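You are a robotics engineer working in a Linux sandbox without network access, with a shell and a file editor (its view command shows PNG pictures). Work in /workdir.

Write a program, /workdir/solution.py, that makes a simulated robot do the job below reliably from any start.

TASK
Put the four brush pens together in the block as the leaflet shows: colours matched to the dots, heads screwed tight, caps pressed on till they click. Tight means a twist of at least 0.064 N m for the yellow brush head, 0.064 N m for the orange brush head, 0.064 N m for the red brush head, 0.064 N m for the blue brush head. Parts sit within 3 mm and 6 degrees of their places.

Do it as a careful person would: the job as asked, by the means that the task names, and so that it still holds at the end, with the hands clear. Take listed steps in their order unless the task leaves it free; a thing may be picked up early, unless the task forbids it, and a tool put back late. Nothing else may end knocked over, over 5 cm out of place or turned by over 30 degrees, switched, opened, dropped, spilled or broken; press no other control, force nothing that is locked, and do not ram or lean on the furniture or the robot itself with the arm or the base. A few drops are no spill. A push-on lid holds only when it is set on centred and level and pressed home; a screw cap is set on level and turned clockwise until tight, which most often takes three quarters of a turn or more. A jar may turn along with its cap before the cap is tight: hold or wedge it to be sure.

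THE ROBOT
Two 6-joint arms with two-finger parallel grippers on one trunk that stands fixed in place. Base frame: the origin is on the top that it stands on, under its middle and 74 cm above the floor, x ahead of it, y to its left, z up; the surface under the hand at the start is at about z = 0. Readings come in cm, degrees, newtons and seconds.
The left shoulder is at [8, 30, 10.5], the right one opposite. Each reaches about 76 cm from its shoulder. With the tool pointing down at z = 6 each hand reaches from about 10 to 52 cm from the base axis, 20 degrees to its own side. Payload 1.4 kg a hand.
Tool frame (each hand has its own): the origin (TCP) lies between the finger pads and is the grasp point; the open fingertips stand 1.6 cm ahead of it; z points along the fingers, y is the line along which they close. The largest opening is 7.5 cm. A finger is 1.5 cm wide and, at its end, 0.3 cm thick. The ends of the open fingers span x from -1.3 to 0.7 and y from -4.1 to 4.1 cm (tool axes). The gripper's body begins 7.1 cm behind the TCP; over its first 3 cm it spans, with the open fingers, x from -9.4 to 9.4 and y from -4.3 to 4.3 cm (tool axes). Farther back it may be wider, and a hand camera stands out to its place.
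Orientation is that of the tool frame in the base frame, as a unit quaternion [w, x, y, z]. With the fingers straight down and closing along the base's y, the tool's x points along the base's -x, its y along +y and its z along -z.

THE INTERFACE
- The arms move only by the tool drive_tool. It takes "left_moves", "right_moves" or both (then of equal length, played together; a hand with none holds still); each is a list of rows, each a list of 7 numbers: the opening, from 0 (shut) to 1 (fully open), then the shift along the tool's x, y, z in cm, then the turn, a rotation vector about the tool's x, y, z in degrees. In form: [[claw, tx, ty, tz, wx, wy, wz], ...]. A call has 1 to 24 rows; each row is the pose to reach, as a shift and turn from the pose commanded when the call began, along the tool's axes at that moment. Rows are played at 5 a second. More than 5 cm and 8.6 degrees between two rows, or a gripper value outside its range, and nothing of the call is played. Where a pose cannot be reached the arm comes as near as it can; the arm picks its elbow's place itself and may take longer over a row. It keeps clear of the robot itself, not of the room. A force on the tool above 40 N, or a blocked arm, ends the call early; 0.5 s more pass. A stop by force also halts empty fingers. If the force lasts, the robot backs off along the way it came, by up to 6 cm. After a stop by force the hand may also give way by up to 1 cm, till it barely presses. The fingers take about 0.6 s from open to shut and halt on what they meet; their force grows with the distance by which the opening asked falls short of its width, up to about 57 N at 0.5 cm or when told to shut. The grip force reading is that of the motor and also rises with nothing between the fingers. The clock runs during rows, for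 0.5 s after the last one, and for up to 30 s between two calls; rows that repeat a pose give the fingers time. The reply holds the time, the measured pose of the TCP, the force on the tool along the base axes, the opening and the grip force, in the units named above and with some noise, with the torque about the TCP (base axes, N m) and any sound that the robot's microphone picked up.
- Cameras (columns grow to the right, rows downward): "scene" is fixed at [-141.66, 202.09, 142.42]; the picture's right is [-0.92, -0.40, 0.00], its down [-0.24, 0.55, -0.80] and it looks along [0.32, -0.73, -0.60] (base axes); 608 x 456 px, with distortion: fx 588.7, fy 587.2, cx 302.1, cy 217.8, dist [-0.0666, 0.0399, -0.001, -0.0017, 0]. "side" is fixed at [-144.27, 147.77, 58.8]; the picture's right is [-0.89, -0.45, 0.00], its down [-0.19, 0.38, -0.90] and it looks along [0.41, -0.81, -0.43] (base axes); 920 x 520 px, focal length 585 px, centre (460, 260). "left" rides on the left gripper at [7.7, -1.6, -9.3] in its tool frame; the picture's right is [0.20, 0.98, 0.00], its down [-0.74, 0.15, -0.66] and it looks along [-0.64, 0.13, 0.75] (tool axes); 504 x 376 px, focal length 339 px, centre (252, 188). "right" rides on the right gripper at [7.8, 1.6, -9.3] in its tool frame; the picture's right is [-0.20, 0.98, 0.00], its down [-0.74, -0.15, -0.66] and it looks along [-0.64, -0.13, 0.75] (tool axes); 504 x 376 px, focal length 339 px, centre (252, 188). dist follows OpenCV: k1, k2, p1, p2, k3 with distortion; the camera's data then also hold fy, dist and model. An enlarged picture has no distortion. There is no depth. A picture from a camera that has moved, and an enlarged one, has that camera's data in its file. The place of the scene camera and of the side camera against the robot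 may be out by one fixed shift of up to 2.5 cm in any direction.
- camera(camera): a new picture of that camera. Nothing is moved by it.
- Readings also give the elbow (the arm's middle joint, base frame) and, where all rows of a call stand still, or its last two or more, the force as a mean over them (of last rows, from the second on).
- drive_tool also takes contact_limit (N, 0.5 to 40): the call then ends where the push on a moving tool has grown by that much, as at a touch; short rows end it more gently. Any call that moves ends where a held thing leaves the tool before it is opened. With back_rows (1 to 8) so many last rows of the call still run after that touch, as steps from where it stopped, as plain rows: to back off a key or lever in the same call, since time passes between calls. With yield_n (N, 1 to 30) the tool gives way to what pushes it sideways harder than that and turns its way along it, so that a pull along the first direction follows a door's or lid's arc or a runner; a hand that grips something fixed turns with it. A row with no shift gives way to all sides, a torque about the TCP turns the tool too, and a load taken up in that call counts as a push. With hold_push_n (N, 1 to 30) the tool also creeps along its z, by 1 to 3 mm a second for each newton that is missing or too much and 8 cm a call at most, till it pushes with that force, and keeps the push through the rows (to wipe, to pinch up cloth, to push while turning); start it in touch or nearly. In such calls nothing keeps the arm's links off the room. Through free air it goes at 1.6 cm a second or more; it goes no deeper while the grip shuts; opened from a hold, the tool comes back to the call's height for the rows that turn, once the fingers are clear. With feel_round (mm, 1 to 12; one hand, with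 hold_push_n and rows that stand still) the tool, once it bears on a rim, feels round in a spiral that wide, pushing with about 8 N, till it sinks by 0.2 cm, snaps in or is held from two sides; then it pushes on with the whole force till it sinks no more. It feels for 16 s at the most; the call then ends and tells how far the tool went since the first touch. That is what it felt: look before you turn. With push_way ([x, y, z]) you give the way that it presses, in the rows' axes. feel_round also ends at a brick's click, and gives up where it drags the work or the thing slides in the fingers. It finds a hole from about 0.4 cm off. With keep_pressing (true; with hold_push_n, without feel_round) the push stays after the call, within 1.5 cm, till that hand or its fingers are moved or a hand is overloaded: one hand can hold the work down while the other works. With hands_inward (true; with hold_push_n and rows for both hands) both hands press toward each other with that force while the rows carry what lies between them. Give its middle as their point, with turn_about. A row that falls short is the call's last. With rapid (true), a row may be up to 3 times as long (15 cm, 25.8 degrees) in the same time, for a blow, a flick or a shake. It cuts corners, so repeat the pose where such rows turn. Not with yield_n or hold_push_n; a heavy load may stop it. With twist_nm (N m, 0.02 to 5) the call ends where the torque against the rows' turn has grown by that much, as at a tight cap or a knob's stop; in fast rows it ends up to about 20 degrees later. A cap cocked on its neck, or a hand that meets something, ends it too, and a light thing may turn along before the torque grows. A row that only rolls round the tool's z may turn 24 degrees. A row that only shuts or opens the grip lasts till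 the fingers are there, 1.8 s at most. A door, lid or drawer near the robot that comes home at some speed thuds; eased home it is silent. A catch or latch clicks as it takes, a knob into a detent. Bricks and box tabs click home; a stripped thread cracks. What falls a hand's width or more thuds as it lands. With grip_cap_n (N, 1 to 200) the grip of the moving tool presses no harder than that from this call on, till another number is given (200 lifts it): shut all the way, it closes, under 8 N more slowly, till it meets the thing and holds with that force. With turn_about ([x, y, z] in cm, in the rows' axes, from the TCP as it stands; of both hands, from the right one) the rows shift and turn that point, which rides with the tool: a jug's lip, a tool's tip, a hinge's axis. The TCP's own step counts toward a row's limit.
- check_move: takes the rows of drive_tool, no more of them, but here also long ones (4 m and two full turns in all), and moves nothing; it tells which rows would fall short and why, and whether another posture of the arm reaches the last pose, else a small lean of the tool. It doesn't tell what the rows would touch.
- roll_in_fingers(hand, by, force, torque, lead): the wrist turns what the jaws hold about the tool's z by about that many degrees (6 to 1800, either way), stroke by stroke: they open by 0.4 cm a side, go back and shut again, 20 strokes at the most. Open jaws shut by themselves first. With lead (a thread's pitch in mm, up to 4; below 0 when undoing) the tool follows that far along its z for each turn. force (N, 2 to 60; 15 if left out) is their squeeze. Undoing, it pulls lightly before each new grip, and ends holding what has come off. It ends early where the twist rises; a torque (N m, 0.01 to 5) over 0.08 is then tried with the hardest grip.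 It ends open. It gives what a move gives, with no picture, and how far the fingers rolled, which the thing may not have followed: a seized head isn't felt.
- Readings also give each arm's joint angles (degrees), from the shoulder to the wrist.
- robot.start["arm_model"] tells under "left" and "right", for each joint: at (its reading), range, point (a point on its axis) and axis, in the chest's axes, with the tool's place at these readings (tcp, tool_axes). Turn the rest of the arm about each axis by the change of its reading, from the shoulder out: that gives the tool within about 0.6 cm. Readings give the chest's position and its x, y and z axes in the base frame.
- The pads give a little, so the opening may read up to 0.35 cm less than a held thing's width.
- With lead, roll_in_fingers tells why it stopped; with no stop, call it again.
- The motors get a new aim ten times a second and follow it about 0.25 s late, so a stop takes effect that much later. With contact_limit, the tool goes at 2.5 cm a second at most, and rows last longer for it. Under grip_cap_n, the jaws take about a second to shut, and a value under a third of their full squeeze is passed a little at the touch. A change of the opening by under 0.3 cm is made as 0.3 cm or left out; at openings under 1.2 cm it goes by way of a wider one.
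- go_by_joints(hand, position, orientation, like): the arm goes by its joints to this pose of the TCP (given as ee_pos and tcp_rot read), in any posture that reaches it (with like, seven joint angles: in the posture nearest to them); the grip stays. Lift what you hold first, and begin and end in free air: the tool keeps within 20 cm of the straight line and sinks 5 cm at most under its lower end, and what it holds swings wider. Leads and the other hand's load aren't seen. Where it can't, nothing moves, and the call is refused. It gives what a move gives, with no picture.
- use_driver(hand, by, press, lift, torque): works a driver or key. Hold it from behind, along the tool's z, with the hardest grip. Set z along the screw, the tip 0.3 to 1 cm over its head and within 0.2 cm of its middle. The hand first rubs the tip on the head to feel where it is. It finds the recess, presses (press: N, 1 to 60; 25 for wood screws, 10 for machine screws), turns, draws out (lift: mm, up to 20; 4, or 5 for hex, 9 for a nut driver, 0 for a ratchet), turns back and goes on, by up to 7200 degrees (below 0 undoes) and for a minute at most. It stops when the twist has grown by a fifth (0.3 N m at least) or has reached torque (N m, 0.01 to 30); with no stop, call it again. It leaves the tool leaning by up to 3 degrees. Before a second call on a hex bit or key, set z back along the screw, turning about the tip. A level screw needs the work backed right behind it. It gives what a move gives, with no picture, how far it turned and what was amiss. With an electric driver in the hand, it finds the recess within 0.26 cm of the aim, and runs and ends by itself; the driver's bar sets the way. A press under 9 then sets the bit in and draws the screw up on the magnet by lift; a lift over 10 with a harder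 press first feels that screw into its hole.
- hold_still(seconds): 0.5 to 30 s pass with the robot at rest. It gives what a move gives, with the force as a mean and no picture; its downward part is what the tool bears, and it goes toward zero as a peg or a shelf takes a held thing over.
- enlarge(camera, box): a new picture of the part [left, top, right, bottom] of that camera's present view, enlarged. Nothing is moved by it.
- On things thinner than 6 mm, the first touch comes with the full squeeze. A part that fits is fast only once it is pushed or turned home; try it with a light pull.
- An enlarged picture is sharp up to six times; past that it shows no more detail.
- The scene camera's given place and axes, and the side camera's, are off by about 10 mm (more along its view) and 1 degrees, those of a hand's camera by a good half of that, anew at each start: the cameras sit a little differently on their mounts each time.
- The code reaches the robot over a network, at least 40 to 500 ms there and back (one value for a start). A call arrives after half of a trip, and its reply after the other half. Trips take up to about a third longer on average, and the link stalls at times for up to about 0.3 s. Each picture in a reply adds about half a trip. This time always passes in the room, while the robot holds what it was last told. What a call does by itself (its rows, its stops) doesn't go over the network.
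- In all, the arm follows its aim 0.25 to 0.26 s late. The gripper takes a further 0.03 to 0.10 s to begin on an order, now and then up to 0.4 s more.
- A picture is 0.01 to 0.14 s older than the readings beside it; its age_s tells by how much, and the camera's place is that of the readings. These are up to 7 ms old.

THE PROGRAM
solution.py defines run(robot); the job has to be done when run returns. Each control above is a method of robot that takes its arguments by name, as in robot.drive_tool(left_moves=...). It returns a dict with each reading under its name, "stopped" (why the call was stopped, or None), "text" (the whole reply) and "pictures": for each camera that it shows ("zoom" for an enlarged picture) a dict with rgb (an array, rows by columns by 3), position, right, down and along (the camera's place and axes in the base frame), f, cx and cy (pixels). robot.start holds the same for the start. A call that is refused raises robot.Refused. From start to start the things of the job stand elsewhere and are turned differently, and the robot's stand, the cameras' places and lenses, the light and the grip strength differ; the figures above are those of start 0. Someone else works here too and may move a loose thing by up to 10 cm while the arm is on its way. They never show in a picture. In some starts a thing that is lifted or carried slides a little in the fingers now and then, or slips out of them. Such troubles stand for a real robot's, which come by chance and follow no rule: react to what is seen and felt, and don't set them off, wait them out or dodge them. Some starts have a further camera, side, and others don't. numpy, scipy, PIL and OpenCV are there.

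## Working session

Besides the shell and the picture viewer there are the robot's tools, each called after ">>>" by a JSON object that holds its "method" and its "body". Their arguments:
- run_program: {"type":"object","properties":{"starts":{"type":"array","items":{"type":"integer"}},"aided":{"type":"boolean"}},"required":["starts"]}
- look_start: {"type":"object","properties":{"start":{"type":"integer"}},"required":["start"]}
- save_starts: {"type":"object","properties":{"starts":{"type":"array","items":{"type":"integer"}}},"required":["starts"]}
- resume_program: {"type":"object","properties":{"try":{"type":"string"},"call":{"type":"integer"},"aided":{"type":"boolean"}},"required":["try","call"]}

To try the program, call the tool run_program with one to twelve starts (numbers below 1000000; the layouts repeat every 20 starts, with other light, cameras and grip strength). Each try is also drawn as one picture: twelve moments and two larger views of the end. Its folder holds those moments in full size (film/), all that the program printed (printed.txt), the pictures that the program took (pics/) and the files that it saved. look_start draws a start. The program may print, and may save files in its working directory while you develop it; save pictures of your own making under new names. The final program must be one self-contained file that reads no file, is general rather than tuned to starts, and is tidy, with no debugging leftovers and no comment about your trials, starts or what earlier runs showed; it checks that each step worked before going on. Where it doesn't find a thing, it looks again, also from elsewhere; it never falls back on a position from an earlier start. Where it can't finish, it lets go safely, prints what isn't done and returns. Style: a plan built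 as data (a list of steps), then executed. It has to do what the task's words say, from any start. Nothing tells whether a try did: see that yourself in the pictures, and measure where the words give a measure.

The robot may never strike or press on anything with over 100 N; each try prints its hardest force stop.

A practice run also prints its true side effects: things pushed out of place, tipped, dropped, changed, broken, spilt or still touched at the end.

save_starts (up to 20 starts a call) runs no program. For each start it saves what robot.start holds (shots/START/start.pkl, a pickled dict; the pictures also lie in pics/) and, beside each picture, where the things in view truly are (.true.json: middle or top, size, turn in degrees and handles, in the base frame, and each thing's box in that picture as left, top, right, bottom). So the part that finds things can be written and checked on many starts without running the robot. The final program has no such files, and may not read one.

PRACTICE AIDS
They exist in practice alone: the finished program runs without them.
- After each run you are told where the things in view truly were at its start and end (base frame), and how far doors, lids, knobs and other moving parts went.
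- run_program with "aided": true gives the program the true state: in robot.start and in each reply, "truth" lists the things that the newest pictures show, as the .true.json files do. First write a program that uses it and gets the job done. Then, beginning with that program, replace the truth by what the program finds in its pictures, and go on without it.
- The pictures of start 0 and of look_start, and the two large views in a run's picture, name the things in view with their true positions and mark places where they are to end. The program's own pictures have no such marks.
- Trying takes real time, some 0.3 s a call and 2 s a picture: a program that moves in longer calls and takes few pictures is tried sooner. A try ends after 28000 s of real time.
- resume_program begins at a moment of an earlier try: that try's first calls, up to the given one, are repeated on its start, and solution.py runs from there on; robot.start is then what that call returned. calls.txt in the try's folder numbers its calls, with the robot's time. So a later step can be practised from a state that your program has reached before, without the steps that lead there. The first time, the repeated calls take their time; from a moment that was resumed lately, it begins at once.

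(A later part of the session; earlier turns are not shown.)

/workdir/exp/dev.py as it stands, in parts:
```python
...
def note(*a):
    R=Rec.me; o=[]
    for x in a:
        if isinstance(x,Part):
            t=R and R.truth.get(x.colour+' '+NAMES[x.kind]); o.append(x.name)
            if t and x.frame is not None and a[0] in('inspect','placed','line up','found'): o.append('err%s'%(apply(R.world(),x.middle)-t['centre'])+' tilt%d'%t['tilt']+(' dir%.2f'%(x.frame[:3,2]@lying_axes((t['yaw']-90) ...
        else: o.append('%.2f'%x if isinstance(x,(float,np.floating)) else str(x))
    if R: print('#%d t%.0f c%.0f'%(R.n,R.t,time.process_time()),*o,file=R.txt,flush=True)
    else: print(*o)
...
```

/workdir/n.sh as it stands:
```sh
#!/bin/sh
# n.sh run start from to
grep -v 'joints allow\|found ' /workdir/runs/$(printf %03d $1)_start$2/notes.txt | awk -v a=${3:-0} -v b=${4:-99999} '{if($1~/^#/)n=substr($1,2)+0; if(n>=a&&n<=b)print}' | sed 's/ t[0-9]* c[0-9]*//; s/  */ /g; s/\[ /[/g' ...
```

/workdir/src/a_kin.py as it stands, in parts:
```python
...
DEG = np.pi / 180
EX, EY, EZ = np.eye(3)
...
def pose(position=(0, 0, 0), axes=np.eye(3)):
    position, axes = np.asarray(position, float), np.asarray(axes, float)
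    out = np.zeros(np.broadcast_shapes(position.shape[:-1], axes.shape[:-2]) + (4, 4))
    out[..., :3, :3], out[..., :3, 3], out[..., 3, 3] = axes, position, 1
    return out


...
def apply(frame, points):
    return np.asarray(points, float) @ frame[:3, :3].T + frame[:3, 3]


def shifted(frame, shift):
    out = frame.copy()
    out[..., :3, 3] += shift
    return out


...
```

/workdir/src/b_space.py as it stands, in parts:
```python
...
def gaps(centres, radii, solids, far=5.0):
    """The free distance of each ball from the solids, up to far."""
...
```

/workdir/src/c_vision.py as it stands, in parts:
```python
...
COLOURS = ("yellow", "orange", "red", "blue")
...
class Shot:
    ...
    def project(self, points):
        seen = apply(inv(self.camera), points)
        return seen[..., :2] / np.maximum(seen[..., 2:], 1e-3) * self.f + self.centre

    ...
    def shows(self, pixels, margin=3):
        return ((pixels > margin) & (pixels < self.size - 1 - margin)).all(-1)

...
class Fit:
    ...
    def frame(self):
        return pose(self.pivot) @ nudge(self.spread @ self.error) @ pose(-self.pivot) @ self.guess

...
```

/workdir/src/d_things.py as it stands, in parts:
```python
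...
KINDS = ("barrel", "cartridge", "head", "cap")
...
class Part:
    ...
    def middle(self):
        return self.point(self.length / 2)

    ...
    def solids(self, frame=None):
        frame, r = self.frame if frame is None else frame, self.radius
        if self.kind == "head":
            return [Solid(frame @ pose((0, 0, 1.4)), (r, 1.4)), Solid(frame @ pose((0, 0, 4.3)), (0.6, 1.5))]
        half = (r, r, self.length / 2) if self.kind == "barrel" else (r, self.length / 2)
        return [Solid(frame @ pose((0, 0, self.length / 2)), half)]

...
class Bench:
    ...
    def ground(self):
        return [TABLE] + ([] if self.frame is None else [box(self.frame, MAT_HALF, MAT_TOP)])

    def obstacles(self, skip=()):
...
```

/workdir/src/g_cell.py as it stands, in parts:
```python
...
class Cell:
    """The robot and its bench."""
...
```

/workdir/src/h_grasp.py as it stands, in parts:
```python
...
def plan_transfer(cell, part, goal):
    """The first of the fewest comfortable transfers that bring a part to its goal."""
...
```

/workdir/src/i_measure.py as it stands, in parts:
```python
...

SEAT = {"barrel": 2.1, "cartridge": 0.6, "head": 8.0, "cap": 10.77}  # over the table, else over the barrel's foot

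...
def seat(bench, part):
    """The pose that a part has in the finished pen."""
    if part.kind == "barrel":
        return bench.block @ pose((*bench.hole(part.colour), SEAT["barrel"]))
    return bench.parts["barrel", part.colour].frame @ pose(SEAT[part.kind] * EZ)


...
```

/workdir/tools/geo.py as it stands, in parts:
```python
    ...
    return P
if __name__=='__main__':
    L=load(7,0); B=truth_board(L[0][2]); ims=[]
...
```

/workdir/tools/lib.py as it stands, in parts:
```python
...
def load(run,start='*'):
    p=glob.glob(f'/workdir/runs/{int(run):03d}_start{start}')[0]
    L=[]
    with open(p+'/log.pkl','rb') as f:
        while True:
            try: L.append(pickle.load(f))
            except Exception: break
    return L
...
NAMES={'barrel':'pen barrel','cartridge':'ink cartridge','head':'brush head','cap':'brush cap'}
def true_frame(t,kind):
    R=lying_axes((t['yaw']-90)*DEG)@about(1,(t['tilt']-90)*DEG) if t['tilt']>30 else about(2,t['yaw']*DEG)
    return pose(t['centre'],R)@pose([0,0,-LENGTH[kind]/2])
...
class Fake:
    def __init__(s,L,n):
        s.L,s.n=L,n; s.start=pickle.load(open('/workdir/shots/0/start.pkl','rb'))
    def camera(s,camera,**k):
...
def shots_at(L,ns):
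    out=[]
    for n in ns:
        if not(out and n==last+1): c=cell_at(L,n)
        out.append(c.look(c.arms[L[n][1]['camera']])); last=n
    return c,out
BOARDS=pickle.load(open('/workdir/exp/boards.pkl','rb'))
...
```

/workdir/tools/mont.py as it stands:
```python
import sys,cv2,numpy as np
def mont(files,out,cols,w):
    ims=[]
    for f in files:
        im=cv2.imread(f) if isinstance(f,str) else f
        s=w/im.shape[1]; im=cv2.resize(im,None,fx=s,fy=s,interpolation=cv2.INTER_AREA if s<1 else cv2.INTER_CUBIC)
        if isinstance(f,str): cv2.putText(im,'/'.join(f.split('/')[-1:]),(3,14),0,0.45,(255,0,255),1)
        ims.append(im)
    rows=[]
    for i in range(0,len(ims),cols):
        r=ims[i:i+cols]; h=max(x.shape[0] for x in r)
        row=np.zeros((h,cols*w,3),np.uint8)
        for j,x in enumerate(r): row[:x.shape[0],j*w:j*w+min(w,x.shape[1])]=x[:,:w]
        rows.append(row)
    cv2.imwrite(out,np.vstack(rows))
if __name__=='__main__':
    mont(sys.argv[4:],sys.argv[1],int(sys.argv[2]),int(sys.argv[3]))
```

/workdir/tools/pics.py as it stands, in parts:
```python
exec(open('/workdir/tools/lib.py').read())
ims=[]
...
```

View /workdir/view/a.png

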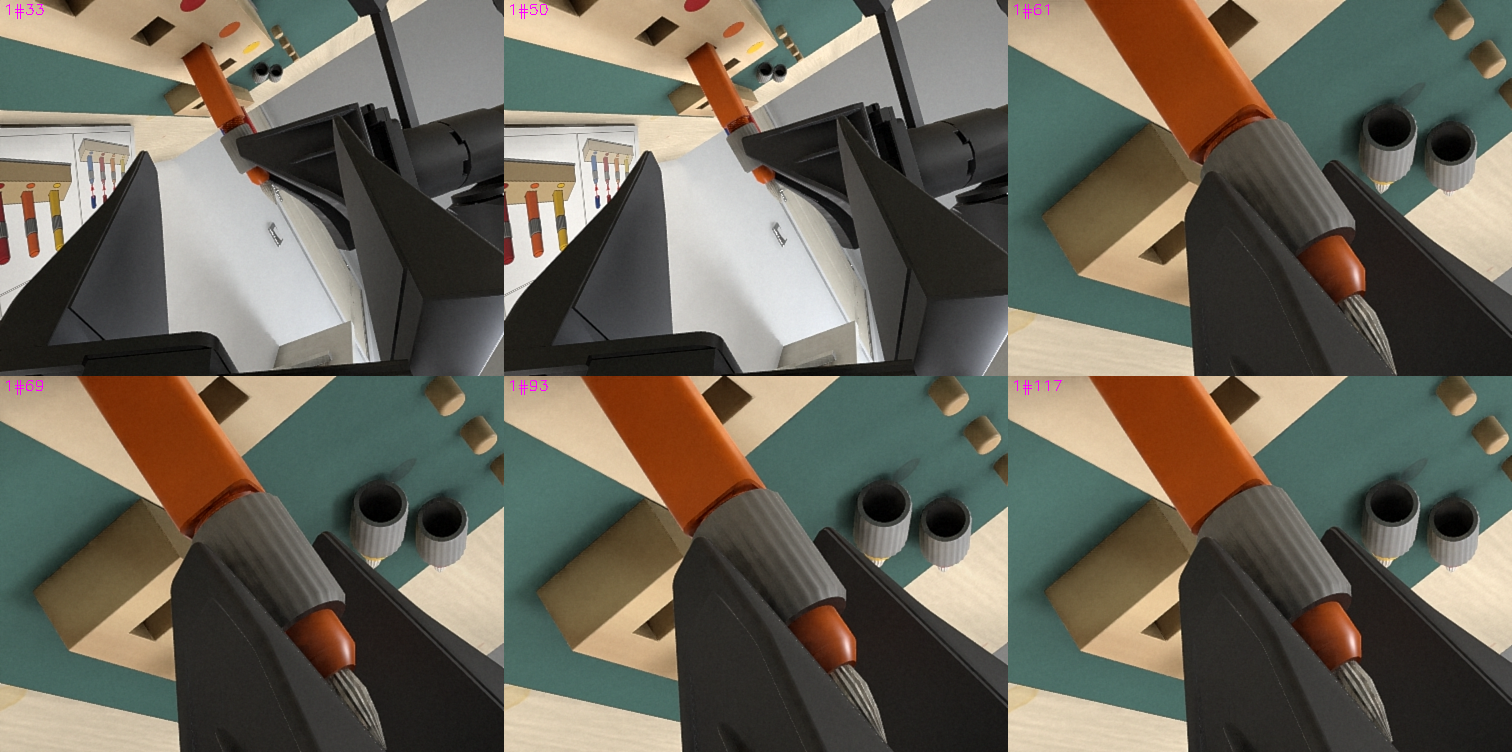

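>>> {"method": "resume_program", "body": {"try": "013_start1", "call": 117, "aided": true}}

```text
start 1: the program crashed; ended at 199 s after 2 calls; force stops 0; side effects: pens orange ink is still touched; picture: runs/014_start1/film.png
truly, at the start (base frame, cm): yellow pen barrel middle [46.1, 29.6, 5.6], turned -94.0 degrees; yellow ink cartridge middle [42.5, -25.9, 5.9], turned -94.0 degrees; orange pen barrel middle [45.4, 19.2, 5.6], turned -94.0 degrees; orange ink cartridge middle [41.8, -36.3, 5.9], turned -94.0 degrees; red pen barrel middle [46.4, 34.8, 5.6], turned -94.0 degrees; red ink cartridge middle [42.8, -20.7, 5.9], turned -94.0 degrees; blue pen barrel middle [45.7, 24.4, 5.6], turned -94.0 degrees; blue ink cartridge middle [42.1, -31.1, 5.9], turned -94.0 degrees; yellow brush head middle [39.8, 30.4, 1.9], turned 151.0 degrees; yellow brush cap middle [21.9, -28.7, 1.9], turned 156.0 degrees; orange brush head middle [25.9, 19.9, 1.9], turned 24.0 degrees; orange brush cap middle [28.4, -34.2, 1.9], turned 153.0 degrees; red brush head middle [38.8, 36.5, 1.9], turned 157.0 degrees; red brush cap middle [22.2, -0.9, 1.9], turned -9.0 degrees; blue brush head middle [29.7, 3.0, 1.9], turned 93.0 degrees; blue brush cap middle [23.4, -37.1, 1.9], turned -123.0 degrees
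truly, at the end (base frame, cm): yellow pen barrel middle [46.1, 29.6, 5.6], turned -94.0 degrees; yellow ink cartridge middle [42.5, -25.9, 5.9], turned -94.0 degrees; orange pen barrel middle [36.9, 2.6, 6.4], turned -94.0 degrees; orange ink cartridge middle [36.8, 2.5, 15.1], turned -92.0 degrees; red pen barrel middle [46.4, 34.8, 5.6], turned -94.0 degrees; red ink cartridge middle [42.8, -20.7, 5.9], turned -94.0 degrees; blue pen barrel middle [45.7, 24.4, 5.6], turned -94.0 degrees; blue ink cartridge middle [42.1, -31.1, 5.9], turned -94.0 degrees; yellow brush head middle [39.8, 30.4, 1.9], turned 151.0 degrees; yellow brush cap middle [21.9, -28.7, 1.9], turned 156.0 degrees; orange brush head middle [25.9, 19.9, 1.9], turned 24.0 degrees; orange brush cap middle [28.4, -34.2, 1.9], turned 153.0 degrees; red brush head middle [38.8, 36.5, 1.9], turned 157.0 degrees; red brush cap middle [22.2, -0.9, 1.9], turned -9.0 degrees; blue brush head middle [29.7, 3.0, 1.9], turned 93.0 degrees; blue brush cap middle [23.4, -37.1, 1.9], turned -123.0 degrees
Traceback (most recent call last):
  File "solution.py", line 1923, in run
    robot=Rec(robot); cell=load_state(robot,['013_start1/state117.pkl'])
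                           ~~~~~~~~~~^^^^^^^^^^^^^^^^^^^^^^^^^^^^^^^^^^^
  File "solution.py", line 1916, in load_state
    raise Exception('no state')
Exception: no state
```

```bash
cd /workdir; tail -2 runs/013_start1/calls.txt; ./n.sh 14 1 | grep -v steer
```

```text
298 486.0 s camera
299 486.1 s enlarge
```

>>> {"method": "resume_program", "body": {"try": "013_start1", "call": 299, "aided": true}}

```text
start 1: the program ran to its end; ended at 750 s after 187 calls; force stops 0; side effects: none; picture: runs/015_start1/film.png
truly, at the start (base frame, cm): yellow pen barrel middle [46.1, 29.6, 5.6], turned -94.0 degrees; yellow ink cartridge middle [42.5, -25.9, 5.9], turned -94.0 degrees; orange pen barrel middle [45.4, 19.2, 5.6], turned -94.0 degrees; orange ink cartridge middle [41.8, -36.3, 5.9], turned -94.0 degrees; red pen barrel middle [46.4, 34.8, 5.6], turned -94.0 degrees; red ink cartridge middle [42.8, -20.7, 5.9], turned -94.0 degrees; blue pen barrel middle [45.7, 24.4, 5.6], turned -94.0 degrees; blue ink cartridge middle [42.1, -31.1, 5.9], turned -94.0 degrees; yellow brush head middle [39.8, 30.4, 1.9], turned 151.0 degrees; yellow brush cap middle [21.9, -28.7, 1.9], turned 156.0 degrees; orange brush head middle [25.9, 19.9, 1.9], turned 24.0 degrees; orange brush cap middle [28.4, -34.2, 1.9], turned 153.0 degrees; red brush head middle [38.8, 36.5, 1.9], turned 157.0 degrees; red brush cap middle [22.2, -0.9, 1.9], turned -9.0 degrees; blue brush head middle [29.7, 3.0, 1.9], turned 93.0 degrees; blue brush cap middle [23.4, -37.1, 1.9], turned -123.0 degrees
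truly, at the end (base frame, cm): yellow pen barrel middle [46.1, 29.6, 5.6], turned -94.0 degrees; yellow ink cartridge middle [42.5, -25.9, 5.9], turned -94.0 degrees; orange pen barrel middle [36.9, 2.5, 6.4], turned -96.0 degrees; red pen barrel middle [46.4, 34.8, 5.6], turned -94.0 degrees; red ink cartridge middle [42.8, -20.7, 5.9], turned -94.0 degrees; blue pen barrel middle [45.8, 24.4, 5.6], turned -94.0 degrees; blue ink cartridge middle [42.1, -31.1, 5.9], turned -94.0 degrees; yellow brush head middle [39.8, 30.4, 1.9], turned 151.0 degrees; yellow brush cap middle [21.9, -28.7, 1.9], turned 156.0 degrees; orange brush head middle [36.9, 2.5, 13.0], turned 50.0 degrees; orange brush cap middle [36.9, 2.5, 14.8], turned 128.0 degrees; red brush head middle [38.8, 36.5, 1.9], turned 157.0 degrees; red brush cap middle [22.2, -0.9, 1.9], turned -9.0 degrees; blue brush head middle [29.7, 3.0, 1.9], turned 93.0 degrees; blue brush cap middle [23.4, -37.1, 1.9], turned -123.0 degrees; pen block middle [36.1, -0.2, 2.9], turned -94.0 degrees
```

```bash
cd /workdir; ./n.sh 15 1 | grep -v steer | sed "s/'foot_top_z'//; s/'centre'//"
```

```text
#2 LOADED /workdir/runs/013_start1/state117.pkl
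#4 grip 8 2.09 10.20 [0.14 -0.1 -0.12] [0.78 -0.47 1.37] [0.01 0.04 -0.02]
#5 turn [0.07 -0.12 0.02] [-2.67 2.62 -0.31] [-0.01 0. 0.03] [-0.46 -0.1 0.22]
#6 turn [0.07 -0.11 -0.03] [-0.86 0.81 0.34] [0.01 0.03 0.09] [-0.25 0.01 0.11]
#7 turn [0.01 -0.07 -0.06] [1.38 -1.45 2.45] [-0.03 0. 0.02] [-0.27 0.1 0.11]
#8 turn [-0.04 -0.07 -0.05] [1.63 -1.71 2.4 ] [0.04 0.01 0.01] [-0.39 0.28 0.38]
#12 {: [36.9, 2.5, 13.1], 'yaw': -179.0, 'tilt': 0, : [10.2, 16.0]}
#13 grip 8 2.13 8.00 [-0.03 0.06 -0.04] [0.44 -0.51 -0.18] [-0.03 0.04 -0.01]
#14 turn [0.03 -0.06 -0.03] [0.51 -0.22 3.36] [0.07 -0.02 0.03] [-0.19 0.1 -0.09]
#15 turn [0.06 -0.07 -0.04] [1.64 -1.73 4.64] [0.01 -0.01 0.05] [-0.21 0.12 0.15]
#16 turn [0.04 -0.04 -0.02] [-1.9 1.71 -0.17] [-0.01 -0.04 0.02] [-0.34 0. 0.11]
#17 turn [0.03 -0.04 -0.02] [-1.12 1.52 -0.44] [0.01 -0.07 0.11] [-0.24 0.12 0.48]
#21 {: [36.9, 2.5, 13.0], 'yaw': 65.0, 'tilt': 0, : [10.1, 15.9]}
#22 grip 8 2.09 10.30 [0.04 0.01 0.18] [-0.14 -0.11 0.57] [-0.02 0.03 -0.03]
#23 turn [0.04 -0.09 0.18] [0.72 -0.37 3.74] [0.06 -0.02 0.15] [-0.35 -0.11 0.35]
#24 turn [0.11 -0.25 0.1 ] [0.71 -1.01 4.88] [0.04 0. 0.16] [-0.39 -0.26 0.72]
#25 turn [-0.08 -0.02 0.04] [0.9 -0.79 2.79] [-0.01 0. 0.2 ] [-0.01 -0.01 0.8 ]
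#26 turn [0.01 0.12 0.04] [-1.74 1.3 -2.34] [0.03 -0.01 0.17] [0.24 0.14 0.97]
#30 {: [36.9, 2.5, 13.0], 'yaw': 50.0, 'tilt': 0, : [10.1, 15.9]}
#31 grip 8 2.09 5.00 [0.04 0.07 0.12] [-2.04 1.95 -0.63] [-0.05 -0.01 -0.04]
#32 turn [0.16 -0.12 0.05] [1.5 -0.86 3. ] [0.02 -0.01 0.16] [-0.5 -0.21 0.68]
#33 turn [0.13 -0.2 -0.02] [0.85 -1.47 4.11] [0.04 -0.02 0.11] [-0.54 -0.33 0.71]
#34 turn [-0.05 -0.07 -0.02] [1.13 -0.81 1.58] [-0.03 0.02 0.16] [0.12 0.19 0.95]
#35 turn [0.01 0.01 -0.04] [0.77 -0.81 0.75] [0.01 -0.03 0.16] [0.01 0.22 0.8 ]
#39 {: [36.9, 2.5, 13.0], 'yaw': 50.0, 'tilt': 0, : [10.1, 15.9]}
#40 grip 15 2.07 12.50 [0.03 0. 0.14] [-1.84 1.29 -0.1 ] [-0.02 0.01 -0.03]
#41 turn [0.05 -0.12 0.15] [1.84 -1.28 6.47] [0.05 0.03 0.23] [-0.39 -0.02 1.11]
#42 turn [0.08 -0.11 0.15] [-0.04 -0.13 1.61] [0.01 0.02 0.23] [-0.4 -0.18 1.01]
#43 turn [0.11 -0.16 0.13] [0.39 -0.11 3.73] [0.05 -0.02 0.13] [-0.62 -0.19 0.78]
#44 turn [0.06 -0.16 0.13] [-2.11 1.46 -0.09] [0.02 0.01 0.05] [-0.24 -0.22 0.34]
#48 {: [36.9, 2.5, 13.0], 'yaw': 50.0, 'tilt': 0, : [10.1, 15.9]}
#53 pen orange barrel 0.92 79 [0.02 -0.01 -0. -0.16 -0.21 -0.1 ]
#53 placed orange head err[0.01 0.06 0.04] tilt0 0.78 127 [0.03 0.04 0.22]
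#53 STATE
#57 rough -1 0.35
#57 cap -3.55 -0.13
#57 inspect orange cap err[0.01 0.03 -0.03] tilt90 dir1.00 0.93 115
#57 plan orange cap [('right', 0.37)]
#64 grip orange cap 1.96 [0.6 0.55 1.11] [0.07 -0.05 -0.05] [0.03 -0.06 -0.14]
#73 pen orange barrel 0.66 112 [0.02 0. 0. 0.07 -0.23 0.01]
#73 gauge orange cap 0.77 92 [0.11 -0.03 0. -0.09 0.19]
#73 cap 1.15 0.06
#73 line up orange cap err[-0.05 -0.01 -0.12] tilt1 [-0.03 0.09 0.1 0.51 -0.57 0.19]
#78 lower 3.35 [-0.08 0.22 0.04] [-0.3 0.1 0.6] 0.60
#79 lower 3.05 [-0.09 0.2 -0.01] [-0.3 -0.4 1.7] 0.60
#80 lower 2.75 [-0.11 0.15 0.09] [0.6 -0.6 0.9] 0.60
#81 lower 2.45 [-0.12 0.1 0.11] [0. -0.1 0.3] 0.60
#82 lower 2.15 [-0.11 0.04 0.06] [-0.1 0.7 2. ] 0.60
#83 lower 1.85 [-0.14 0.12 0.08] [-0.4 -0.7 1.2] 0.60
#84 lower 1.55 [-0.13 0.12 0.14] [-0.9 -0.2 1.9] 0.60
#85 lower 1.25 [-0.14 0.13 0.05] [0.4 0. 0.7] 0.60
#86 lower 0.95 [-0.09 0.12 0.09] [-0.1 -0.6 1.8] 0.60
#87 lower 0.65 [-0.07 -0.01 -0.02] [0. -1.1 0.6] 0.60
#88 lower 0.35 [0. -0.02 -0.01] [-0.5 -0.3 0.9] 0.60
#89 lower 0.05 [0.06 0.05 0.05] [0.4 0.5 0.5] 0.60
#92 pen orange barrel 0.88 151 [0.05 -0.03 -0.15 -0.3 -0.25 -0.02]
#92 gauge orange cap 0.78 75 [-0.05 -0.01 -0.04 -0.13 -0.05]
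#92 cap 0.54 0.03
#92 reached orange cap 0.07 [-0.04 0.04 0.19]
#94 push [0.1 0.05 0.11] 0.00 2.69 [0.1 1.2 -1.1] 1.91
#95 push [0.01 0.02 0.01] 0.10 2.69 [0. -0.1 1.3] 1.91
#96 push [0.04 -0. -0.07] 0.08 2.90 [-0.1 0. 3.6] 1.91
#97 push [0.05 0.05 -0.09] 0.02 4.65 [0.1 -1.3 4.8] 1.91
#98 push [0.04 0.06 -0.09] 0.00 6.32 [0.4 0.6 3.4] 1.91
#99 push [0.03 0.06 -0.2 ] 0.10 6.32 [0.1 0.3 5.2] 1.91
#100 push [-0.02 0. -0.24] 0.05 8.10 [-0.1 -0.9 7.2] 1.91
#101 push [-0.08 0.02 -0.33] 0.08 8.13 [0.4 0.6 8.2] 1.91
#102 push [-0.07 0.05 -0.36] 0.04 9.86 [0.4 -0.3 9.1] 1.91
#103 push [-0.01 0.1 -0.51] 0.15 9.78 [-0.7 -1.3 11.1] 1.91
#104 push [0.04 -0.01 -0.5 ] -0.01 11.45 [0.2 0. 9.7] 1.91
#105 push [0.02 -0.07 -0.6 ] 0.10 11.45 [-0.1 1.1 11.7] 1.91
#106 pushed 0.10
#110 pen orange barrel 0.91 126 [0.02 0.02 -0.04 -0.05 -0.07 0.02]
#110 placed orange cap err[-0. -0.02 -0.07] tilt0 0.93 112 [0.03 0.15 0.45]
#110 {: [36.9, 2.6, 14.9], 'yaw': 131.0, 'tilt': 0, : [13.1, 16.8]}
#114 press orange cap left 20.00 4.10 0.57
#121 lower 0.15 [0.06 -0.02 0.14] [1.1 -2.1 2.3] 2.00
#122 lower -0.15 [0.2 -0.15 0.34] [2.2 -1.5 5.8] 2.00
#123 touch 0.14
#124 push [0.13 -0.09 0.13] 0.01 12.00 [0.1 0.5 6.4] 0.00
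#125 push [-0.1 0.04 0.1 ] 0.03 14.67 [-1.1 1.5 5.5] 0.00
#126 push [-0.09 0.02 0.05] 0.05 16.91 [-0.8 -0.1 9.9] 0.00
#127 TEXT drive_tool heard: snap
#127 push [-0.14 0.01 -0.08] 0.13 16.53 [-1.3 0.9 11.2] 0.00
#128 push [-0. -0.07 -0.14] 0.06 20.53 [1. -0.1 16.4] 0.00
#129 push [-0.05 0.03 -0.18] 0.04 23.21 [-1. 1.1 15.7] 0.00
#130 push [-0.13 -0.04 -0.23] 0.05 25.46 [0.1 0.3 19.9] 0.00
#131 push [-0.2 0.03 -0.31] 0.08 27.36 [-0.5 1.3 21.2] 0.00
#132 push [-0.18 0.02 -0.46] 0.14 27.62 [-0.3 0.1 22.7] 0.00
#133 push [-0.15 -0.04 -0.63] 0.18 29.32 [0.3 0.4 24.9] 0.00
#134 push [-0.12 -0.03 -0.9 ] 0.27 29.83 [-0.8 1.3 24.7] 0.00
#135 push [-0.14 -0.08 -0.93] 0.03 32.38 [-1.4 0. 26.5] 0.00
#136 push [-0.17 -0.11 -0.96] 0.03 34.49 [-0.9 1.5 27.2] 0.00
#137 pressed -0.02
#144 pen orange barrel 0.93 172 [0.01 0.03 0.02 0.04 -0.32 0.04]
#144 placed orange cap err[-0.05 0.03 0.02] tilt0 1.00 126 [0.02 0.08 0.55]
#144 {: [36.9, 2.5, 14.8], 'yaw': 131.0, 'tilt': 0, : [12.9, 16.6]}
#144 STATE
#152 grip 20 2.02 18.80 [0.07 0.05 -0.04] [-1.2 1.34 -0.36] [-0.02 0.02 0.01]
#153 turn [0.03 -0.09 0.03] [1. -0.24 4.48] [0.04 -0.02 0.3 ] [-0.42 0.12 1.46]
#154 turn [0.1 -0.09 -0.01] [-1.59 1.52 0.75] [0. 0.01 0.23] [-0.3 -0.15 1.37]
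#155 turn [0.16 -0.12 -0. ] [-0.9 0.85 0.21] [0.04 -0.01 0.18] [-0.4 -0.3 0.92]
#156 turn [0.21 -0.16 -0.01] [-0.79 0.75 0.19] [0.04 0.02 0.07] [-0.48 -0.28 0.31]
#160 {: [36.9, 2.5, 13.0], 'yaw': 50.0, 'tilt': 0, : [10.1, 15.9]}
#161 grip 28 2.00 29.60 [0.07 0.01 -0.02] [-0.19 0.09 0.07] [0. 0.03 -0.01]
#162 turn [0.03 -0.09 -0.08] [1.68 -2.06 3.76] [0.08 0. 0.43] [-0.13 0.05 2.31]
#163 turn [0.14 -0.15 -0.08] [-1.92 2.09 0.08] [0.02 -0.02 0.39] [-0.14 -0.35 2.31]
#164 turn [0.23 -0.16 -0.08] [-0.56 0.51 1.46] [0. 0.01 0.27] [-0.33 -0.4 1.28]
#165 turn [0.08 -0.18 -0.1 ] [-2.24 2.51 0.08] [-0.03 -0.04 0.11] [0.01 0. 0.6 ]
#169 {: [36.9, 2.5, 13.0], 'yaw': 53.0, 'tilt': 0, : [10.1, 15.9]}
#170 grip 40 2.00 39.30 [0.09 0.03 0.12] [0.56 -0.8 2.65] [-0.04 -0.02 0. ]
#171 turn [0.06 -0.09 0.18] [0.46 -0.88 5.56] [0.07 0.01 0.5 ] [-0.39 0.03 2.63]
#172 turn [0.17 -0.11 0.19] [-0.97 0.77 0.47] [0.02 -0.01 0.5 ] [-0.44 -0.23 3.09]
#173 turn [0.15 -0.13 0.13] [1.03 -0.63 6.2 ] [0.04 0. 0.32] [-0.35 -0.27 1.74]
#174 turn [0.17 -0.16 0.11] [1.15 -0.97 7.06] [0.03 0.04 0.15] [-0.45 -0.49 1. ]
#178 {: [36.9, 2.5, 13.0], 'yaw': 50.0, 'tilt': 0, : [10.1, 15.9]}
#179 grip 60 2.00 50.50 [0.06 -0.04 0.1 ] [-1.81 1.38 0.29] [-0.04 0.01 0.01]
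#180 turn [0.04 -0.08 0.05] [-0.58 -0.2 1.29] [0.04 -0.01 0.52] [-0.19 0.28 2.78]
#181 turn [0.14 -0.13 0.04] [-2.14 1.59 0.75] [0.04 0.01 0.61] [-0.27 0.13 3.81]
#182 turn [0.23 -0.17 0.06] [-1.99 2.3 0.35] [0.03 0. 0.42] [-0.29 -0.13 2.45]
#183 turn [0.21 -0.19 0.03] [0.66 0.04 1.82] [0.02 0.03 0.18] [-0.22 -0.4 1.16]
#187 {: [36.9, 2.5, 13.0], 'yaw': 50.0, 'tilt': 0, : [10.1, 15.9]}
```

```bash
cd /workdir
cat > tools/plantest.py <<'E'
exec(open('/workdir/tools/lib.py').read())
import time
def layouts():
    out={}
    for s in sorted(map(int,os.listdir('/workdir/shots'))):
        T=out.setdefault(s%20,{})
        for f in glob.glob(f'/workdir/shots/{s}/pics/*.true.json'):
            for t in json.load(open(f))['things']: T[t['name']]=t
    return out
class R: start=pickle.load(open('/workdir/shots/0/start.pkl','rb'))
def layout_cell(s,T):
    c=Cell(R); b=c.bench; b.frame=b.block=BOARDS[s]; b.dot_votes=np.eye(4)
    for p in b.parts.values():
        t=T.get(p.colour+' '+NAMES[p.kind]); p.frame=true_frame(t,p.kind) if t else pose([0,0,-20])
    return c
def plan_view(c,p,txt,half=9,n=250):
    g=np.linspace(half,-half,n); X=np.stack(np.meshgrid(g,g,indexing='ij')+(np.zeros((n,n)),),-1)+p.middle*(1,1,0); im=np.zeros((n,n,3),np.uint8)
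    for z,v in ((.5,40),(1.0,70),(1.9,110),(3.2,160),(4.6,200),(8,255)): im[gaps(X+z*EZ,0.,c.bench.obstacles([p])+c.bench.ground())<0]=v
    im[gaps(X+p.middle[2]*EZ,0.,p.solids())<0]=(0,0,255); cv2.putText(im,txt,(3,14),0,.5,(0,255,0)); return im
if __name__=='__main__':
  ims=[]
  for s,T in sorted(layouts().items()):
    c=layout_cell(s,T); b=c.bench; t0=time.time(); o=[]
    for k in KINDS:
        for col in COLOURS[::-1 if k in('barrel','head') else 1]:
            p=b.parts[k,col]; g=seat(b,p)
            if p.frame[2,3]>0:
                try:
                    t=plan_transfer(c,p,shifted(g,.8*EZ*(k=='cartridge'))); o.append('>'.join('%s%d'%(x.hand[0],x.worth*10) for x in t.route)+('^' if k=='cap' and p.upright else 'v' if p.frame[2,2]<-.5 else ''))
                    if t.worth<.25: ims.append(plan_view(c,p,'%d %s %.2f'%(s,p.name,t.worth)))
                except Trouble: o.append('FAIL'); ims.append(plan_view(c,p,'%d %s FAIL'%(s,p.name)))
            p.frame=g
        o.append('|')
    print(s,*o,round(time.time()-t0))
  mont(ims,'/workdir/view/a.png',6,250)
E
sed -i 's/"cap": 10.77/"cap": 10.8/' src/i_measure.py; python tools/plantest.py
```

```text
0 l9 l9 l9 l9 | r8 r9 r9 r9 | l7 r4 l8>l9 l8 | r3 r9 FAIL r9 | 2
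1 l9 l9 l9 l9 | r8 r8 l9 r9 | r8>l9 l8 l8 l6 | r9 r3 l9 r3 | 1
2 l9 l9 l9 l9 | l9 r8 r9 r9 | l4 r7 l8 l5 | r9^ r9 r9 r9 | 1
3 l9 l9 l9 l9 | r8 r9 r9 r9 | r5 r4 l8 r7 | r6 r9 r9 | 1
4 l9 l9 l9 l9 | l9 l9 r9 r9 | l9 l7 l9 l9 | r7 r9 r9 FAIL | 2
5 l9 l9 l9 l9 | l9 l9 r9 r9 | FAIL l9 FAIL FAIL | l4 r6 l9 r7>r9 | 4
6 l9 l9 l9 l9 | l9 l9 r9 r9 | l9 l7 l4 l7 | r7 r9 r9 r8 | 1
7 l9 l9 l9 l9 | l9 l9 r9 r9 | l8>r9 FAIL l8>r9 l8 | r1>l9 r6 FAIL r9 | 4
8 l9 l9 l9 l9 | r9 r9 r9 r9 | FAIL l5 r5 l7 | r9 r9 r5 | 2
9 l9 l9 l9 l9 | r8 r8 r9 r9 | l3 l7 l9 FAIL | r9 | 2
10 l9 l9 l9 l9 | l9 r8 r9 r9 | l5>r7 l5>l8 l6 FAIL | r7 l3>l8 r9 | 4
11 l9 l9 l9 l9 | l9 l9 r9 r9 | l8 l7 l2 l7 | r8>l9 r9 l5 r9 | 2
12 l9 l9 l9 l9 | r8 r9 r9 r9 | l5 l5 l2 r7 | r5 r6>r9 r9 | 2
13 l9 l9 l9 l9 | r8 r9 r9 r9 | l6>l9 l9 FAIL | | 2
14 l9 l9 l9 l9 | l9 r8 r9 r9 | l8 l5 l5>l7 l9 | r6 r9 l6 r7>l8 | 1
15 l9 l9 l9 l9 | r8 r8 r9 r9 | l1>l9 l3 l1 l8 | r8 r9 r9 r9 | 3
16 l9 l9 l9 l9 | l9 r9 r9 r9 | l8 l8 l7 l5 | r9 r6 FAIL r9 | 2
17 l9 l9 l9 l9 | l9 r8 r9 r9 | l9 l6 r3 l9 | r9 FAIL r9 | 2
18 l9 l9 l9 l9 | r8 r9 r9 r9 | l9 l4 l8 l7 | r9^ r7>l8 | 1
19 l9 l9 l9 l9 | r9 r9 r9 r9 | l3>l9 l7 l7 l9 | r9 r9^ r1>l9 r9 | 3
```

View /workdir/view/a.png

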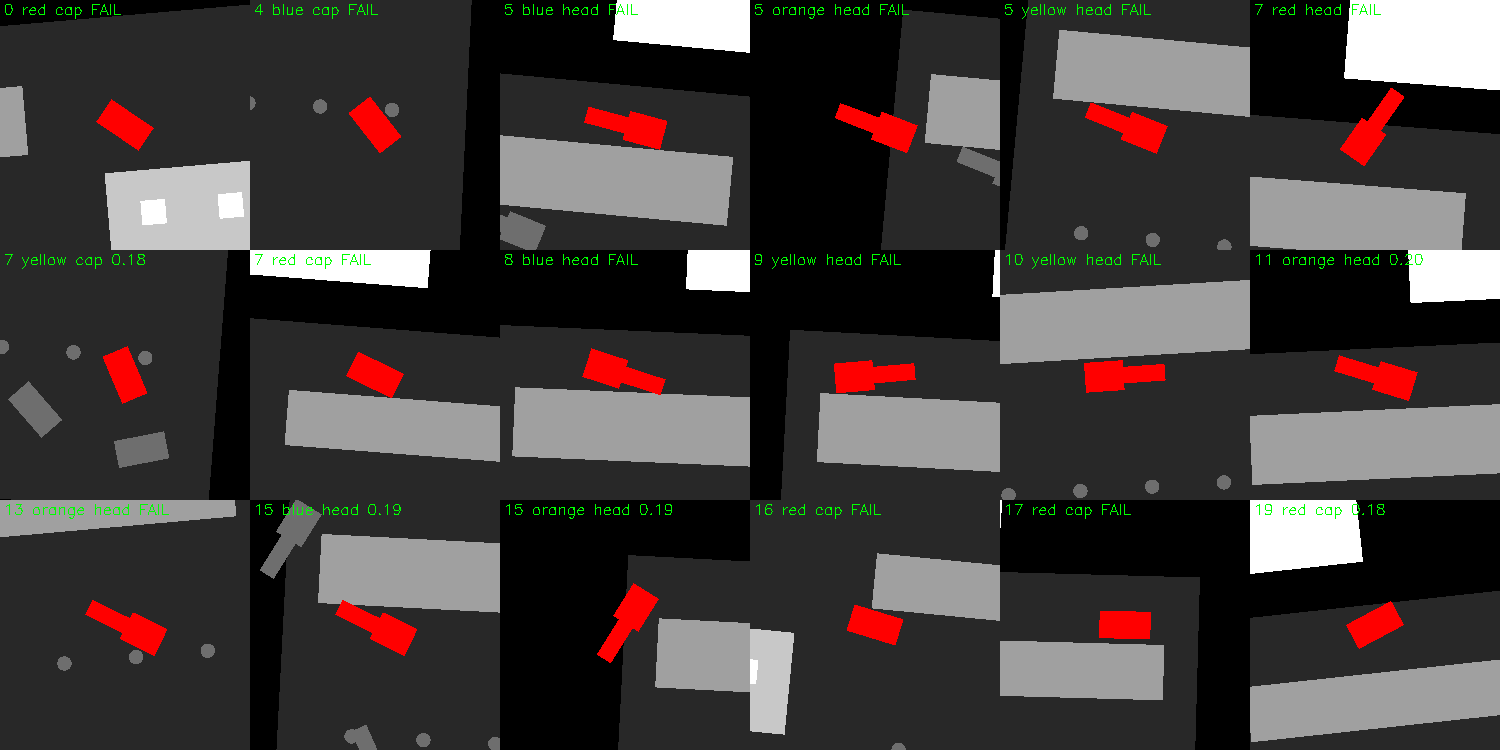

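```bash
cd /workdir && cat > /tmp/t.py <<'E'
exec(open('/workdir/tools/lib.py').read())
ims=[]
for s in (1,6,14):
    L=load(12,s); S=[]
    for n in range(20,len(L)):
        if L[n][0]=='camera':
            c,(sh,)=shots_at(L,[n]); sh.maps=None; sh.g=sh.light-cv2.GaussianBlur(sh.light,(0,0),6); sh.ok=cv2.erode((cv2.GaussianBlur(sh.rgb.mean(2),(0,0),5)>.35).astype(np.uint8),np.ones((9,9))); S.append(sh)
    B=c.bench.frame; u,v=np.meshgrid(np.arange(30,-30,-.15),np.arange(34,-2,-.15))
    def rect(x0,lean,what='g'):
        X=apply(B,np.stack([x0+v*np.sin(lean*DEG),u,v*np.cos(lean*DEG)],-1)); out=[];W=[]
        for sh in S:
            p=sh.project(X).astype(np.float32); w=sh.shows(p)*cv2.remap(sh.ok,p,None,0); out.append(cv2.remap(getattr(sh,what),p,None,1)); W.append(w)
        return np.array(out),np.array(W)
    S=[sh for sh,w in zip(S,rect(18.5,25)[1]) if w[60:220,70:330].mean()>.15][:10]
    def cost(p):
        o,w=rect(*p); o=o*w; return -((o.sum(0)**2).sum()-(o**2).sum())/(o**2).sum()
    best=min(((x,l) for x in np.arange(18,21.1,.75) for l in range(10,50,4)),key=cost); r=optimize.minimize(cost,best,method='Nelder-Mead',options=dict(maxfev=40)); print(s,len(S),r.x,r.fun)
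    o,w=rect(*r.x,'rgb'); ims.append((((o*w[...,None]).sum(0)/(w.sum(0)[...,None]+1e-6)).clip(0,1)[...,::-1]*255).astype(np.uint8))
mont(ims,'view/a.png',3,480)
E
python /tmp/t.py
```

```text
1 10 [17.91 29.66] -2.336479425430298
6 10 [18.55 29.06] -3.309720993041992
14 10 [17.23 29.55] -2.1758995056152344
```

View /workdir/view/a.png

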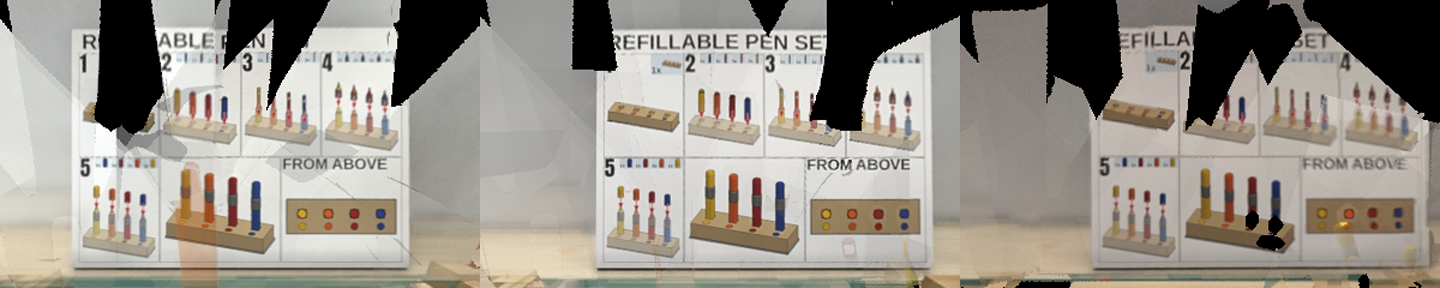

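```bash
cd /workdir && ls -la . src exp tools 2>/dev/null | head -100 && wc -l src/*.py && cat b.sh n.sh
```

```text
.:
total 148
drwxr-xr-x 10 agent agent  4096 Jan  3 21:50 .
drwxr-xr-x 22 root  root   4096 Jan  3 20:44 ..
-rwxr-xr-x  1 agent agent   203 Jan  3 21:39 b.sh
drwxr-xr-x  2 agent agent  4096 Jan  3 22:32 exp
-rwxr-xr-x  1 agent agent   270 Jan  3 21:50 n.sh
drwxr-xr-x  2 agent agent  4096 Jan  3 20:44 pics
drwxr-xr-x 22 agent agent  4096 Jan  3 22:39 runs
drwxr-xr-x 28 agent agent  4096 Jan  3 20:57 shots
-rw-r--r--  1 agent agent 98060 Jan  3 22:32 solution.py
drwxr-xr-x  2 agent agent  4096 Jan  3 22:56 src
drwxr-xr-x  3 agent agent  4096 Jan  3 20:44 start0
drwxr-xr-x  2 agent agent  4096 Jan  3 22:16 tools
drwxr-xr-x  2 agent agent  4096 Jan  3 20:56 view

exp:
total 56
drwxr-xr-x  2 agent agent 4096 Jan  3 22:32 .
drwxr-xr-x 10 agent agent 4096 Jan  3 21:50 ..
-rw-r--r--  1 agent agent 3362 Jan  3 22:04 boards.pkl
-rw-r--r--  1 agent agent 1841 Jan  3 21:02 common.py
-rw-r--r--  1 agent agent 3846 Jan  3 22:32 dev.py
-rw-r--r--  1 agent agent  951 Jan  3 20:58 e1.py
-rw-r--r--  1 agent agent 1136 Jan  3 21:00 e2.py
-rw-r--r--  1 agent agent 2321 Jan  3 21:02 e3.py
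-rw-r--r--  1 agent agent 1466 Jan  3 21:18 e4.py
-rw-r--r--  1 agent agent  506 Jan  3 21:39 e5.py
-rw-r--r--  1 agent agent  447 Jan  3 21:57 e6.py
-rw-r--r--  1 agent agent  513 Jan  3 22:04 e7.py
-rw-r--r--  1 agent agent 1377 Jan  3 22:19 e8.py
-rw-r--r--  1 agent agent 1726 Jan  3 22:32 e9.py

src:
total 124
drwxr-xr-x  2 agent agent  4096 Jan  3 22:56 .
drwxr-xr-x 10 agent agent  4096 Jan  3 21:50 ..
-rw-r--r--  1 agent agent  5360 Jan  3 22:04 a_kin.py
-rw-r--r--  1 agent agent  6096 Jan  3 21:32 b_space.py
-rw-r--r--  1 agent agent 15551 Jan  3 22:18 c_vision.py
-rw-r--r--  1 agent agent  8465 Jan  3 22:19 d_things.py
-rw-r--r--  1 agent agent 13592 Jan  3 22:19 e_arm.py
-rw-r--r--  1 agent agent  5640 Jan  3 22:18 f_find.py
-rw-r--r--  1 agent agent 12556 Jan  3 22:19 g_cell.py
-rw-r--r--  1 agent agent  6566 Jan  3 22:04 h_grasp.py
-rw-r--r--  1 agent agent  6511 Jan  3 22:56 i_measure.py
-rw-r--r--  1 agent agent  9016 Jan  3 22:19 j_handle.py
-rw-r--r--  1 agent agent  3134 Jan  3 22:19 k_finish.py

tools:
total 60
drwxr-xr-x  2 agent agent 4096 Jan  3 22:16 .
drwxr-xr-x 10 agent agent 4096 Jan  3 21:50 ..
-rw-r--r--  1 agent agent  378 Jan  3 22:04 ed.py
-rw-r--r--  1 agent agent 3181 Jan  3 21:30 errfit.py
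-rw-r--r--  1 agent agent 2306 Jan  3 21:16 fingerfit.py
-rw-r--r--  1 agent agent 1927 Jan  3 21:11 geo.py
-rw-r--r--  1 agent agent 1725 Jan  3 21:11 geofit.py
-rw-r--r--  1 agent agent 4745 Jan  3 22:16 lib.py
-rw-r--r--  1 agent agent  766 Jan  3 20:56 mont.py
-rw-r--r--  1 agent agent 2985 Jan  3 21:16 partfit.py
-rw-r--r--  1 agent agent  371 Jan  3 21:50 pics.py
-rw-r--r--  1 agent agent 1904 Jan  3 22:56 plantest.py
-rw-r--r--  1 agent agent  884 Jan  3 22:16 replay.py
-rw-r--r--  1 agent agent 1161 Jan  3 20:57 summ.py
  158 src/a_kin.py
  121 src/b_space.py
  297 src/c_vision.py
  173 src/d_things.py
  263 src/e_arm.py
  102 src/f_find.py
  240 src/g_cell.py
  129 src/h_grasp.py
  133 src/i_measure.py
  192 src/j_handle.py
   56 src/k_finish.py
 1864 total
#!/bin/sh
cd /workdir && cat src/[a-z]_*.py exp/dev.py exp/$1.py > solution.py && python -m pyflakes solution.py 2>/dev/null | head; python -c "import ast;ast.parse(open('/workdir/solution.py').read())"
#!/bin/sh
# n.sh run start from to
grep -v 'joints allow\|found ' /workdir/runs/$(printf %03d $1)_start$2/notes.txt | awk -v a=${3:-0} -v b=${4:-99999} '{if($1~/^#/)n=substr($1,2)+0; if(n>=a&&n<=b)print}' | sed 's/ t[0-9]* c[0-9]*//; s/  */ /g; s/\[ /[/g' | cut -c1-200
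```

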